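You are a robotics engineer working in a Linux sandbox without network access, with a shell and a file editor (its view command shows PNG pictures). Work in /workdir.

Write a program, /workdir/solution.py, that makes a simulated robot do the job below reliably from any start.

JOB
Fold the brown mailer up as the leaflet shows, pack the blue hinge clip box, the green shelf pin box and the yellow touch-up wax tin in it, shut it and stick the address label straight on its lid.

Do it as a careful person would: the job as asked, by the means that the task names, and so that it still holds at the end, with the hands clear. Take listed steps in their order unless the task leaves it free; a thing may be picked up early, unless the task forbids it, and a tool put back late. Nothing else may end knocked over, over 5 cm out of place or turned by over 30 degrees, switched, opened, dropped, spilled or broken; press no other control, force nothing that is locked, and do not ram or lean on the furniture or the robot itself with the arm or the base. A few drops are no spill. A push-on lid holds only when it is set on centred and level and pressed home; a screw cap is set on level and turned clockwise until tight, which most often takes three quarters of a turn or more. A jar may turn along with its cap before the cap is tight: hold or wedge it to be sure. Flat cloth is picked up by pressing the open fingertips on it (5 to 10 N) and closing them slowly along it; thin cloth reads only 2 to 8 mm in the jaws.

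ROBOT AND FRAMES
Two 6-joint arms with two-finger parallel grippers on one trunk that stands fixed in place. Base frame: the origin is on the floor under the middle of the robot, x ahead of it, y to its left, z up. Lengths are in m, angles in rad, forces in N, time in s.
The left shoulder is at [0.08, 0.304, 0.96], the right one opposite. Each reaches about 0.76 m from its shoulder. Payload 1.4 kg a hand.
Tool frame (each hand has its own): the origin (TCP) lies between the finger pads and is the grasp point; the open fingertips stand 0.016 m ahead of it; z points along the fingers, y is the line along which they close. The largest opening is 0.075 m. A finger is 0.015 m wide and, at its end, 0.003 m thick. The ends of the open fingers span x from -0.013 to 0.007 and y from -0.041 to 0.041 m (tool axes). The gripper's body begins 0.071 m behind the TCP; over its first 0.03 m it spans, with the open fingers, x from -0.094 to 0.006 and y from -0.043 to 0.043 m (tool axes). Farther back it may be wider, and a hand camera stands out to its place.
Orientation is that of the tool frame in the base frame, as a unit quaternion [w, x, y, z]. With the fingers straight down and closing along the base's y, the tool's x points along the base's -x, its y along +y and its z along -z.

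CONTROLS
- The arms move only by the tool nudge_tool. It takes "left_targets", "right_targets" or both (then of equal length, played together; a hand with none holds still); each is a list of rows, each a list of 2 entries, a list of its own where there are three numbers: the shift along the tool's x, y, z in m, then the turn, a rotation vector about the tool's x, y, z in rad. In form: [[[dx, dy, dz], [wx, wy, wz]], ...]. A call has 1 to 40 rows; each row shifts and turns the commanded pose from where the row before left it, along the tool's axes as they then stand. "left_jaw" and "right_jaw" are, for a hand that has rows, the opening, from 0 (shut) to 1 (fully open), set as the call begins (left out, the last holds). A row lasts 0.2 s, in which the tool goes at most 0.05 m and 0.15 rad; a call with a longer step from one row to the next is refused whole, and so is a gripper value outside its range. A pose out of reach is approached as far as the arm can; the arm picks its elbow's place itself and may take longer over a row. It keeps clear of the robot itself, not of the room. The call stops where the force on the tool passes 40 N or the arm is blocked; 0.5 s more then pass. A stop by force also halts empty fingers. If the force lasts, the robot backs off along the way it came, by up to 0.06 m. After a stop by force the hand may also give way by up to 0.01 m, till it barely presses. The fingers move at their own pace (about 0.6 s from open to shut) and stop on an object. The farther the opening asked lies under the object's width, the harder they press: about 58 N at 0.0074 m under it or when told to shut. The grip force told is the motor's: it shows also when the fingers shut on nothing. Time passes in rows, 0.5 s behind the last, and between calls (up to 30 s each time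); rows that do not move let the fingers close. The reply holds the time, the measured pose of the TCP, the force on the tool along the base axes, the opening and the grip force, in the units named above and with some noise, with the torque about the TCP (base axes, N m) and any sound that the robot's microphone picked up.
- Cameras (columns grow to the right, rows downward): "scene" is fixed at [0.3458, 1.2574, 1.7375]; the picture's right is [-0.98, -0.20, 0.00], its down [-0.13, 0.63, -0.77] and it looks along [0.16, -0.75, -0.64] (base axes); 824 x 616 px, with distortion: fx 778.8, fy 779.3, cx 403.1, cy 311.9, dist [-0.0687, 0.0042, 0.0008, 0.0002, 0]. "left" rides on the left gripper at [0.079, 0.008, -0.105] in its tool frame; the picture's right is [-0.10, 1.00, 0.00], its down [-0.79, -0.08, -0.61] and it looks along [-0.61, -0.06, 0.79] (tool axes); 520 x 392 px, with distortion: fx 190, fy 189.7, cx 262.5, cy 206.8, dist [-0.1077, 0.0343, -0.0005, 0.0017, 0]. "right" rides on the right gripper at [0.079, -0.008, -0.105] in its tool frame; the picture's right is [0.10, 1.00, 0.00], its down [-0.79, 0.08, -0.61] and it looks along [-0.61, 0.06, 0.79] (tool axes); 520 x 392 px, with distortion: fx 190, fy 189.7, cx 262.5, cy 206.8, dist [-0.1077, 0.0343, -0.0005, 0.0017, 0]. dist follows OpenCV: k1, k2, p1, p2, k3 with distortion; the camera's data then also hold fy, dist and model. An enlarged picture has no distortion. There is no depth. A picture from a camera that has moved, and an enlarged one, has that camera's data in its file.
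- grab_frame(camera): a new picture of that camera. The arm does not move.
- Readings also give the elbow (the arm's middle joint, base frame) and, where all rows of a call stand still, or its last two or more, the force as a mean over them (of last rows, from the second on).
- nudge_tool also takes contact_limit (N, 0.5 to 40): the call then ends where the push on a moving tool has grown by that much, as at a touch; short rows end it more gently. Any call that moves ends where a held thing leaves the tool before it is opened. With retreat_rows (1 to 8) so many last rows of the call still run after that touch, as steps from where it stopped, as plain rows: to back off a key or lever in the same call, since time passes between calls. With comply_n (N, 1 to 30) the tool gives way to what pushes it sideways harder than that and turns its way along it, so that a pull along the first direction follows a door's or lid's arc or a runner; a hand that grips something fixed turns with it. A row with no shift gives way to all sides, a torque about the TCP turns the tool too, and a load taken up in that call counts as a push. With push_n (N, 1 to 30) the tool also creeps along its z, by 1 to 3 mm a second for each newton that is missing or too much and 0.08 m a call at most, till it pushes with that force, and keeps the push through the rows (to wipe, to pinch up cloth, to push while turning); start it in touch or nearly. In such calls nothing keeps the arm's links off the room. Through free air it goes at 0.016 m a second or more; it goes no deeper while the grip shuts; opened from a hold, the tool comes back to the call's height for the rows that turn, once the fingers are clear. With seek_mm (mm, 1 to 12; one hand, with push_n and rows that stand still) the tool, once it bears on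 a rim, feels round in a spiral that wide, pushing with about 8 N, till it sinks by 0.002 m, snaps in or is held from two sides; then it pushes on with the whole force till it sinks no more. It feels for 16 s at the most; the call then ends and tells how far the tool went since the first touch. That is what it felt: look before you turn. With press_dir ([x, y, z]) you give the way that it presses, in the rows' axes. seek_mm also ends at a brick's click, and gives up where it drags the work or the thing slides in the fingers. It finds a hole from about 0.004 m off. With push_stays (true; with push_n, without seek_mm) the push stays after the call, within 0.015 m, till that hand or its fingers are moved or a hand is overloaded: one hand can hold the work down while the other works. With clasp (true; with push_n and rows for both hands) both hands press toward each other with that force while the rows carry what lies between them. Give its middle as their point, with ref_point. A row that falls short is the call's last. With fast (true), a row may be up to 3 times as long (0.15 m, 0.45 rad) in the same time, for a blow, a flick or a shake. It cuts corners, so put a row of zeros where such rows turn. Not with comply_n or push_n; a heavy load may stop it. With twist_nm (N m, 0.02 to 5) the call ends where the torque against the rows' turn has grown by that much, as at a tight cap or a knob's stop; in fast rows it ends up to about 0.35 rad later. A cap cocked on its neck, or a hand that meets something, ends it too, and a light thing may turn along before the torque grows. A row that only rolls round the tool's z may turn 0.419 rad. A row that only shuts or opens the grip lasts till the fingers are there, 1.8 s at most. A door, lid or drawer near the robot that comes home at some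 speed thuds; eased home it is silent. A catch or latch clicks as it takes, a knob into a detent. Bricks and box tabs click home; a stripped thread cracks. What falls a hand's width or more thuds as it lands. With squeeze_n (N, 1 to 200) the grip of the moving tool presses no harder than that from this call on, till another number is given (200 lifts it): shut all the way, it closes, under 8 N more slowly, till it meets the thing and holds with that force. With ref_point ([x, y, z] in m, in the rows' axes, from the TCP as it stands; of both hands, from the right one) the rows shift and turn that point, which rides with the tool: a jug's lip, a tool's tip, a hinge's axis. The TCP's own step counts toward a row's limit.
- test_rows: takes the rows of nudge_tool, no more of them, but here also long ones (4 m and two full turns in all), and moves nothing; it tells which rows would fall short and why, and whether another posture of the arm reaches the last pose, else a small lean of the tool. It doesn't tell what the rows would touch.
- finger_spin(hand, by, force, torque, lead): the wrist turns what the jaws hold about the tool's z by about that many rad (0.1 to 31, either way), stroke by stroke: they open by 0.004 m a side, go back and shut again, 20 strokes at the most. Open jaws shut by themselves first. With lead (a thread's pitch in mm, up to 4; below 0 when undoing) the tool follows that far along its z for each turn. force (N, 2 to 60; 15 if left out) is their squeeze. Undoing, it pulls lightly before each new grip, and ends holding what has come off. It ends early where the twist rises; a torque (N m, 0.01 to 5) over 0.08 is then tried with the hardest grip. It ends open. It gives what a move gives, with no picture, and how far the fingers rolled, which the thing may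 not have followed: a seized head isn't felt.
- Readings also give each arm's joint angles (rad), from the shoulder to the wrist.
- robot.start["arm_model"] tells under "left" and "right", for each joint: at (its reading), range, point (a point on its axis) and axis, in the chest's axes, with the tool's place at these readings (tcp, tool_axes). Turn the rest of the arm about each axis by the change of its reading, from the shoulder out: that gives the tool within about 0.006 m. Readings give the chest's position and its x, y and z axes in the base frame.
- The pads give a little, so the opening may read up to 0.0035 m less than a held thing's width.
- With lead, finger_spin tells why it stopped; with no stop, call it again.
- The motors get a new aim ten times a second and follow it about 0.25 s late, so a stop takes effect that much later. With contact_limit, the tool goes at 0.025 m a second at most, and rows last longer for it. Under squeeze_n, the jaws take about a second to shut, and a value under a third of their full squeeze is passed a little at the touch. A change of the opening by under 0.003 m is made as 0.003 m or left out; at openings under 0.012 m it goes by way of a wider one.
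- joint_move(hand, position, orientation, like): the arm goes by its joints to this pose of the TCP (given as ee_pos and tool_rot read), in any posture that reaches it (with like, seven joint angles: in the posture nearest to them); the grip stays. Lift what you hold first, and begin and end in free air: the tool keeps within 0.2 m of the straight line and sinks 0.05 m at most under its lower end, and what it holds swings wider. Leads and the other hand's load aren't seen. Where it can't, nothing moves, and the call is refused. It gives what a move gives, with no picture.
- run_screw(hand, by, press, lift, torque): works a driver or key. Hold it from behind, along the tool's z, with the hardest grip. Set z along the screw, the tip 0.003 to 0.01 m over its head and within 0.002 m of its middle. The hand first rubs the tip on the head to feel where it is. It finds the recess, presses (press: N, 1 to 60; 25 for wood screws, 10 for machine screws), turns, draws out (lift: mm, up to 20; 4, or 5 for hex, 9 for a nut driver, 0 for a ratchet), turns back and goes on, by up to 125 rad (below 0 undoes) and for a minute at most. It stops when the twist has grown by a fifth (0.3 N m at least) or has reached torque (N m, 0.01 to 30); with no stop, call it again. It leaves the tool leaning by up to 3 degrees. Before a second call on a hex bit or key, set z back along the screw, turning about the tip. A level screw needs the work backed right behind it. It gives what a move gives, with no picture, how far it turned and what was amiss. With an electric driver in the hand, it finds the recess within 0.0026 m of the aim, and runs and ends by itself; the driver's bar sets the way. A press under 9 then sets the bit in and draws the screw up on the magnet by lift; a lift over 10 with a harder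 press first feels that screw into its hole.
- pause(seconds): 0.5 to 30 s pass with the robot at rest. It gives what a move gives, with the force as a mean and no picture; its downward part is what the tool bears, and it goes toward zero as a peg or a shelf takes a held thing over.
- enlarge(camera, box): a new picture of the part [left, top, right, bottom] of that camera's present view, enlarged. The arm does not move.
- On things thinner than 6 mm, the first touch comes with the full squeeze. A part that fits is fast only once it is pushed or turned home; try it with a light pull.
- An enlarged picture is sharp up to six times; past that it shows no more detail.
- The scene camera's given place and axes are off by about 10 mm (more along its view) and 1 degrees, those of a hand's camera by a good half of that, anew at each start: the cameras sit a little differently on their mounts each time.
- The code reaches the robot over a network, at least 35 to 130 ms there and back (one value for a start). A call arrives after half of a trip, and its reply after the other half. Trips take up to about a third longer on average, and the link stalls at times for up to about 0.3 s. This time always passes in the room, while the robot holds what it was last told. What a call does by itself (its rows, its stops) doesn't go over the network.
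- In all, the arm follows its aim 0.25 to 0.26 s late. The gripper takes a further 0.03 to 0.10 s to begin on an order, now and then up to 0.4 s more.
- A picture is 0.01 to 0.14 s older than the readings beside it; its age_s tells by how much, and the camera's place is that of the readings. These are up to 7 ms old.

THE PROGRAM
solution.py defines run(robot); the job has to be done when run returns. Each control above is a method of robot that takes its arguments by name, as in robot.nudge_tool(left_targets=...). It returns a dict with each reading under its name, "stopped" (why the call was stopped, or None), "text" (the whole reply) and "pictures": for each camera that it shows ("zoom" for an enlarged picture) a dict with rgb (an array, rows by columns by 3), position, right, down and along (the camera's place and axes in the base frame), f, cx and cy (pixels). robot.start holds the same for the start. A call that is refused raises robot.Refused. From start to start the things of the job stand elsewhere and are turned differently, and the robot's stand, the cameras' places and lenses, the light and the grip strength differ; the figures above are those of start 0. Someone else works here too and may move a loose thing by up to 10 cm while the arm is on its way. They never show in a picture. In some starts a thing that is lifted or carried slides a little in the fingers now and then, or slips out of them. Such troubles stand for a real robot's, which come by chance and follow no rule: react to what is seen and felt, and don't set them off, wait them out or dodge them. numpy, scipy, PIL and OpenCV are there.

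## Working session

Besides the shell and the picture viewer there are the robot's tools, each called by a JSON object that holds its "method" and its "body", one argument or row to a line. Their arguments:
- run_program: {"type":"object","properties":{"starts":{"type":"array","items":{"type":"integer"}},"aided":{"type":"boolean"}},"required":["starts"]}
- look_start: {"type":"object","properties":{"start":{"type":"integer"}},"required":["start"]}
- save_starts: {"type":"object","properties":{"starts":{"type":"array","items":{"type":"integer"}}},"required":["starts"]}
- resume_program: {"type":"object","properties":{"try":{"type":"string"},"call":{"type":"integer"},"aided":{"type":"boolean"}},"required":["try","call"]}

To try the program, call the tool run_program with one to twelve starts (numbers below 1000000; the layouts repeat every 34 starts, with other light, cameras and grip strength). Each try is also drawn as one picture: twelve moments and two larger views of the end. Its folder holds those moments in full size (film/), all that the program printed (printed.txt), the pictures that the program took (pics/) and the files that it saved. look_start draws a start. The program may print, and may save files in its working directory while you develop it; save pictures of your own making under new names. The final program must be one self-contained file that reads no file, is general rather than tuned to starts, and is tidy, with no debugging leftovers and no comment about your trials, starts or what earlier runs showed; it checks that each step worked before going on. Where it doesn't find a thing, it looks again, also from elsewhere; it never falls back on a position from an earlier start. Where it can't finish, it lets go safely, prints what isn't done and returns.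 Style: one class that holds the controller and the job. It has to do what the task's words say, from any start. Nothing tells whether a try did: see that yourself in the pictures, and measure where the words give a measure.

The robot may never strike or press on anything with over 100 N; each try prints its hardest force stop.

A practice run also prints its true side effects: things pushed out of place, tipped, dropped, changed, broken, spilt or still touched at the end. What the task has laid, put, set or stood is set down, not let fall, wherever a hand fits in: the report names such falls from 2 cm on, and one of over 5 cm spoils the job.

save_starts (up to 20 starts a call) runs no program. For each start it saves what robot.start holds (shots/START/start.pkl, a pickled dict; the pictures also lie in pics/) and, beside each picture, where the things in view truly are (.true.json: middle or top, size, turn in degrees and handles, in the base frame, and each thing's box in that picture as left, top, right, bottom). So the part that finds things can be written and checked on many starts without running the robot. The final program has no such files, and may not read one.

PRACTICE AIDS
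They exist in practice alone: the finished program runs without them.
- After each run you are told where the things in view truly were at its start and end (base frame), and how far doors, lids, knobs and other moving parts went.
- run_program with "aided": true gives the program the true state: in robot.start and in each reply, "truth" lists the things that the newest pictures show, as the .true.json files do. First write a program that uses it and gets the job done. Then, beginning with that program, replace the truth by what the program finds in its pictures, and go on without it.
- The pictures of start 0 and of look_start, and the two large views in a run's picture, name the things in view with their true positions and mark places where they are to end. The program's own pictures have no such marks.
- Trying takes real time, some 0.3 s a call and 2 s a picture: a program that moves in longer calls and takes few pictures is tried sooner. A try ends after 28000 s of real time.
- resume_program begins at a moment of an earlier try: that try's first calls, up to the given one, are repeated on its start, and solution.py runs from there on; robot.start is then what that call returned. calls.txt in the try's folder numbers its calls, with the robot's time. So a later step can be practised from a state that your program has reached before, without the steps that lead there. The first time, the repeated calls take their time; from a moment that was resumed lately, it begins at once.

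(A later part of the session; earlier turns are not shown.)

```bash
cd /workdir; ls; wc -l src/*.py; cat mk
```

```text
__pycache__
bm.py
clr.py
dry.py
dv.py
dv2.py
dv3.py
e1.py
e2.py
e3.py
ed.py
fp.py
geo.py
keep2.pkl
last
lay.py
lay2.py
lib.py
mk
mont.py
old
opt.py
pics
reach.pkl
runs
shots
solution.py
src
start0
t1.py
t10.py
t11.py
t2.py
t3.py
t3b.py
t3c.py
t4.py
t5.py
t6.py
t7.py
t8.py
t9.py
v
vis.py
   151 src/a_base.py
   148 src/b_mailer.py
   373 src/c_vision.py
    54 src/c_zplan.py
   334 src/d_control.py
   407 src/e_fold.py
   138 src/f_shut.py
   223 src/g_pack.py
    71 src/h_label.py
   171 src/i_job.py
    89 src/z_dev.py
  2159 total
#!/usr/bin/env python3
# ./mk exp.py [RUN_START CHECKPOINT]   e.g. 78_3 shut
import sys,glob,pickle,base64,zlib,py_compile
src=''.join(open(f).read() for f in sorted(glob.glob('/workdir/src/[a-x]_*.py')))+open('/workdir/src/z_dev.py').read()
ck=None
if len(sys.argv)>2:
    r,_,s=sys.argv[2].partition('_')
    d=glob.glob(f'/workdir/runs/{int(r):03d}_'+(f'start{s}' if s else '*'))[0]; f=glob.glob(f'{d}/**/ck_{sys.argv[3]}.pkl',recursive=True)[0]; b=open(f,'rb').read()
    ck=base64.b64encode(zlib.compress(b)).decode(); print('resume',d.split('/')[-1],'call',pickle.loads(b)['n'])
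open('/workdir/solution.py','w').write(src+f'CK={ck!r}\n'+open(sys.argv[1]).read()); py_compile.compile('/workdir/solution.py',doraise=True)
```

```bash
cd /workdir; cat src/a_base.py src/b_mailer.py
```

```text
"""Folds a roll-end mailer from its flat blank, packs three things in it, shuts it and labels it.

The box frame lies on the bench under the middle of the mailer's base: X to the right seen from the front wall,
Y toward the lid, Z up. Lengths are in m, forces in N, fold angles and headings in degrees.
"""
import re
from types import SimpleNamespace

import cv2
import numpy as np
from scipy.optimize import least_squares
from scipy.spatial.transform import Rotation

HANDS = ('left', 'right')
SIDE = {'left': -1, 'right': 1}
OTHER = {'left': 'right', 'right': 'left'}
BENCH = 0.74
CARD = 0.003
OPENING = 0.075
TIP = np.array([-0.001, 0, 0.016])
PALM_EDGE = np.array([0.006, 0, -0.071])
JOINTS = [0, 1, 3, 4, 5, 6]
STIFFNESS = np.array([80, 80, 80, 10, 10, 10.0])
FLEX = np.array([3.3, 0.4, 1.8, 6, 5.5, 6]) * 1e-3
FRICTION_LAG = np.array([4, 13, 7, 6, 7, 7]) * 1e-3
STRAIGHTEST = 0.7
BODY_CORNER = np.array([0.12, 0.836])
HAND_BALLS = ((0, -0.04, 0.008, 0.012), (0, 0.04, 0.008, 0.012), (0.087, 0, -0.118, 0.026), (-0.045, 0, -0.08, 0.075),
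              (-0.044, 0, -0.2, 0.08))
UP = np.array([0, 0, 1.0])


# ---------------------------------------------------------------- poses

def unit(v):
    v = np.asarray(v, float)
    return v / np.linalg.norm(v)


def cos_sin(deg):
    return np.cos(np.radians(deg)), np.sin(np.radians(deg))


def rexp(w):
    return cv2.Rodrigues(np.asarray(w, float).reshape(3, 1))[0]


def rlog(R):
    return Rotation.from_matrix(R).as_rotvec()


def turn_z(deg):
    return rexp([0, 0, np.radians(deg)])


def pose(R=np.eye(3), p=(0, 0, 0)):
    M = np.eye(4)
    M[:3, :3], M[:3, 3] = R, p
    return M


def on_bench(x, y, heading):
    return pose(turn_z(heading), [x, y, BENCH])


def heading_of(M):
    return np.degrees(np.arctan2(M[1, 0], M[0, 0]))


def wrap(deg, period=360):
    return (deg + period / 2) % period - period / 2


def inverse(M):
    return pose(M[:3, :3].T, -M[:3, :3].T @ M[:3, 3])


def apply(M, points):
    return np.asarray(points, float) @ M[:3, :3].T + M[:3, 3]


def nearest_rotation(A):
    U, _, V = np.linalg.svd(A)
    return U @ V


def axes(z, x):
    """The rotation with this z axis whose x axis is nearest to x."""
    z = unit(z)
    x = unit(np.asarray(x, float) - z * np.dot(x, z))
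    return np.column_stack([x, np.cross(z, x), z])


def lean(toward, tilt):
    """A direction that points down and leans by tilt toward the given heading."""
    (ca, sa), (ct, st) = cos_sin(toward), cos_sin(tilt)
    return np.array([st * ca, st * sa, -ct])


def tip_at(p, R, point=TIP):
    return pose(R, np.asarray(p, float) - R @ point)


def between(A, B, s):
    R = A[:3, :3] @ rexp(s * rlog(A[:3, :3].T @ B[:3, :3]))
    return tip_at((1 - s) * apply(A, TIP) + s * apply(B, TIP), R)


def gap(A, B):
    """How far the fingertip goes and the tool turns from one pose to the other."""
    return np.linalg.norm(apply(A, TIP) - apply(B, TIP)), np.linalg.norm(rlog(A[:3, :3].T @ B[:3, :3]))


# ---------------------------------------------------------------- arm model

def arm_model(data, chest):
    limits = np.array(data['range'])[JOINTS]
    limits[2, 0] = STRAIGHTEST / 2
    return SimpleNamespace(
        at=np.array(data['at'])[JOINTS], limits=limits,
        points=np.array(data['point'])[JOINTS] + chest, axes=np.array([unit(data['axis'][j]) for j in JOINTS]),
        tool=pose(nearest_rotation(np.array(data['tool_axes']).T), np.array(data['tcp']) + chest))


def forward(model, q):
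    """The tool's pose, its Jacobian and the joints' places."""
    G, places, directions = np.eye(4), np.zeros((6, 3)), np.zeros((6, 3))
    for i in range(6):
        places[i], directions[i] = G[:3, :3] @ model.points[i] + G[:3, 3], G[:3, :3] @ model.axes[i]
        R = rexp(model.axes[i] * (q[i] - model.at[i]))
        G = G @ pose(R, model.points[i] - R @ model.points[i])
    M = G @ model.tool
    return M, np.vstack([np.cross(directions, M[:3, 3] - places).T, directions.T]), places


def solve_joints(model, M, q, margin=0.0):
    """Joint angles near q for the pose M, and the error that is left."""
    for _ in range(40):
        F, J, _ = forward(model, q)
        e = np.r_[M[:3, 3] - F[:3, 3], 0.2 * rlog(M[:3, :3] @ F[:3, :3].T)]
        if np.abs(e).max() < 1e-4:
            break
        J[3:] *= 0.2
        d = np.linalg.solve(J.T @ J + 1e-4 * np.eye(6), J.T @ e)
        if d[2] < 0 and q[2] <= model.limits[2, 0] + margin:
            J[:, 2] = 0
            d = np.linalg.solve(J.T @ J + 1e-4 * np.eye(6), J.T @ e)
        q = np.clip(q + d * min(1, 0.5 / np.abs(d).max()), model.limits[:, 0] + margin, model.limits[:, 1] - margin)
    return q, np.linalg.norm(e)


# ---------------------------------------------------------------- the mailer

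WALL_Y, EAR_X, OUTER_X, TOP_X, INNER_X, RIM_X = 0.0555, 0.0947, 0.0982, 0.1574, 0.1642, 0.221
LID_Y, WING_X, TUCK_Y = 0.1145, 0.087, 0.222
WALL_SPAN, LID_SPAN = LID_Y - WALL_Y, TUCK_Y - LID_Y


def mirrored(outline):
    return [(-x, y) for x, y in outline][::-1]


def rounded(cx, cy, r, first, last, n):
    return [(cx + r * np.cos(a), cy + r * np.sin(a)) for a in np.radians(np.linspace(first, last, n))]


def cut_panels():
    """Each panel's parent, a point on its crease, the crease's axis and its outline in the flat blank."""
    def both(half):
        return half + mirrored(half)
    table = {
        'base': (None, None, None, both([(OUTER_X, -WALL_Y), (OUTER_X, WALL_Y)])),
        'front wall': ('base', (0, -WALL_Y), (-1, 0),
                       both(rounded(0, -0.114, 0.0105, 70, 0, 3) + [(EAR_X, -0.114), (EAR_X, -WALL_Y)])),
        'back wall': ('base', (0, WALL_Y), (1, 0), both([(EAR_X, WALL_Y), (EAR_X, LID_Y)])),
        'lid': ('back wall', (0, LID_Y), (1, 0), both([(WING_X, LID_Y), (WING_X, TUCK_Y)])),
        'tuck flap': ('lid', (0, TUCK_Y), (1, 0), both([(0.0825, TUCK_Y)] + rounded(0.0585, 0.252, 0.024, 0, 90, 5)))}
    ear = [(EAR_X, 0.0587), (0.147, 0.0587), (0.147, 0.097), (0.124, 0.111), (EAR_X, 0.1125)]
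    wing = [(WING_X, 0.117), (0.1, 0.121), (0.115, 0.133), (0.128, 0.149), (0.137, 0.162), (0.137, 0.198),
            (WING_X, 0.216)]
    for hand, s in SIDE.items():
        for name, parent, x, outline in (
                ('front ear', 'front wall', EAR_X, [(x, -y) for x, y in ear][::-1]),
                ('back ear', 'back wall', EAR_X, ear),
                ('outer wall', 'base', OUTER_X, [(OUTER_X, -0.057), (TOP_X, -0.057), (TOP_X, 0.057), (OUTER_X, 0.057)]),
                ('wall top', f'{hand} outer wall', TOP_X,
                 [(TOP_X, -0.055), (INNER_X, -0.055), (INNER_X, 0.055), (TOP_X, 0.055)]),
                ('inner wall', f'{hand} wall top', INNER_X,
                 [(INNER_X, -0.0535), (RIM_X, -0.05), (RIM_X, 0.05), (INNER_X, 0.0535)]),
                ('wing', 'lid', WING_X, wing)):
            table[f'{hand} {name}'] = (parent, (s * x, 0), (0, -s), outline if s > 0 else mirrored(outline))
    return {name: SimpleNamespace(parent=row[0], point=row[1], axis=row[2], outline=row[3])
            for name, row in table.items()}


PANELS = cut_panels()
NAMES = list(PANELS)
CUT, CREASE, SLOT, SLIT, FOLD, FLUTES = range(6)


def carried_by(name):
    return [] if name == 'base' else carried_by(PANELS[name].parent) + [name]


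def panel_frames(angles):
    """Where each panel's part of the flat blank lies in the box frame at these fold angles."""
    frames = {'base': np.eye(4)}
    for name in NAMES[1:]:
        panel = PANELS[name]
        R, p = rexp(np.radians(angles.get(name, 0)) * np.array([*panel.axis, 0])), np.array([*panel.point, CARD / 2])
        frames[name] = frames[panel.parent] @ pose(R, p - R @ p)
    return frames


def rim_pieces(step=0.012):
    """The panels' rims in short pieces: each one's panel, ends, kind and the panel beyond it."""
    rows = []

    def add(panel, a, b, kind, beyond=-1):
        n = max(1, round(np.linalg.norm(np.subtract(b, a)) / step))
        points = np.linspace(a, b, n + 1)
        rows.extend((panel, *points[i], *points[i + 1], kind, beyond) for i in range(n))

    def on_crease(panel, ends):
        return all(abs((x - panel.point[0]) * panel.axis[1] - (y - panel.point[1]) * panel.axis[0]) < 1e-5
                   for x, y in ends)

    for k, (name, panel) in enumerate(PANELS.items()):
        for ends in zip(panel.outline, panel.outline[1:] + panel.outline[:1]):
            children = [j for j, p in enumerate(PANELS.values()) if p.parent == name and on_crease(p, ends)]
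            if panel.parent and on_crease(panel, ends):
                add(k, *ends, CREASE, NAMES.index(panel.parent))
            elif children:
                add(k, *ends, CREASE, children[0])
            elif np.linalg.norm(np.subtract(*ends)) > 0.004:
                add(k, *ends, SLIT if all(abs(x) < 0.158 and 0.056 < abs(y) < 0.059 for x, y in ends) else CUT)
    for sx in (1, -1):
        for sy in (1, -1):
            slot = [(sx * x, sy * y) for x, y in ((0.089, 0.0175), (0.089, 0.041), (0.094, 0.041), (0.094, 0.0175))]
            slot = slot[::sx * sy]
            for ends in zip(slot, slot[1:] + slot[:1]):
                add(0, *ends, SLOT)
    rows = np.array(rows)
    a, b = rows[:, 1:3], rows[:, 3:5]
    along = (b - a) / np.linalg.norm(b - a, axis=1)[:, None]
    return SimpleNamespace(panel=rows[:, 0].astype(int), a=a, b=b, outward=np.c_[along[:, 1], -along[:, 0]],
                           kind=rows[:, 5].astype(int), beyond=rows[:, 6].astype(int))


RIMS = rim_pieces()
HULLS = [cv2.convexHull(np.float32(p.outline))[:, 0].astype(float) for p in PANELS.values()]
CARRIES = {hinge: np.array([hinge in carried_by(n) for n in NAMES]) for hinge in NAMES[1:]}


def behind_card(points, eye, frames):
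    """Which points lie behind a panel, seen from the eye."""
    hidden = np.zeros(len(points), bool)
    for frame, hull in zip(frames, HULLS):
        p, e = (apply(inverse(frame), x) - UP * CARD / 2 for x in (points, eye))
        k = np.nonzero((p[:, 2] * e[2] < 0) & (np.abs(p[:, 2]) > 0.002))[0]
        x = p[k, :2] + (e[:2] - p[k, :2]) * (p[k, 2] / (p[k, 2] - e[2]))[:, None]
        d = np.roll(hull, -1, 0) - hull
        d /= np.linalg.norm(d, axis=1)[:, None]
        hidden[k] |= (d[:, 0] * (x[:, None, 1] - hull[:, 1]) - d[:, 1] * (x[:, None, 0] - hull[:, 0]) > -0.001).all(1)
    return hidden


# ---------------------------------------------------------------- the other things

LABEL, FEEDER = (0.06, 0.08), (0.12, 0.118, 0.075)
FEEDER_BEHIND, LID_Z, LABEL_X, LABEL_TILT = 0.043, 0.0605, 0.02, 50


def flat_item(name, size, tilts, berths, shove=0.0, lid=None):
    """An item whose frame lies under its middle; the jaws close along its y. Of the round tin only the lid has colour.

    The fingers carry it into the box at one of the tilts. A berth tells the X and Y at which it is lowered, the height
    of what it comes to lie on, and the X and Y at which it is set down. It is then shoved so far to the right.
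    """
    half = np.array(size[:2]) / 2
    rim = rounded(0, 0, half[0], 0, 340, 18) if lid else [half * (a, b) for a in (-1, 1) for b in (-1, 1)]
    return SimpleNamespace(name=name, colour=name.split()[0], size=size, round=bool(lid), radius=np.linalg.norm(rim[0]),
                           corners=np.array([(*p, size[2] - z) for p in rim for z in (0, lid or size[2])]),
                           tilts=tilts, berths=berths, shove=shove)


ITEMS = (flat_item('blue hinge clip box', (0.09, 0.052, 0.018), (35, 39, 30), shove=0.015, berths=(
             (0.028, 0.002, 0, 0.032, 0.006), (0.02, 0.007, 0, 0.032, 0.008), (0.02, -0.004, 0, 0.032, 0.002))),
         flat_item('green shelf pin box', (0.044, 0.064, 0.016), (46, 43), (
             (-0.025, 0.018, 0, -0.025, 0.034), (-0.031, 0.024, 0, -0.029, 0.034), (0.03, 0.018, 0.018, 0.03, 0.018))),
         flat_item('yellow touch-up wax tin', (0.048, 0.048, 0.016), (25,), lid=0.007, berths=(
             (-0.026, -0.021, 0, -0.026, -0.015), (-0.029, -0.026, 0, -0.029, -0.019),
             (-0.026, -0.015, 0, -0.026, -0.012), (0.035, -0.018, 0.018, 0.035, -0.014))))


def label_attitude(camera, skew, tilt=LABEL_TILT):
    """The fingers' attitude in the label's frame."""
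    return axes(lean(90, tilt), [camera, 0, 0]) @ rexp([0, np.radians(skew * camera), 0])
```

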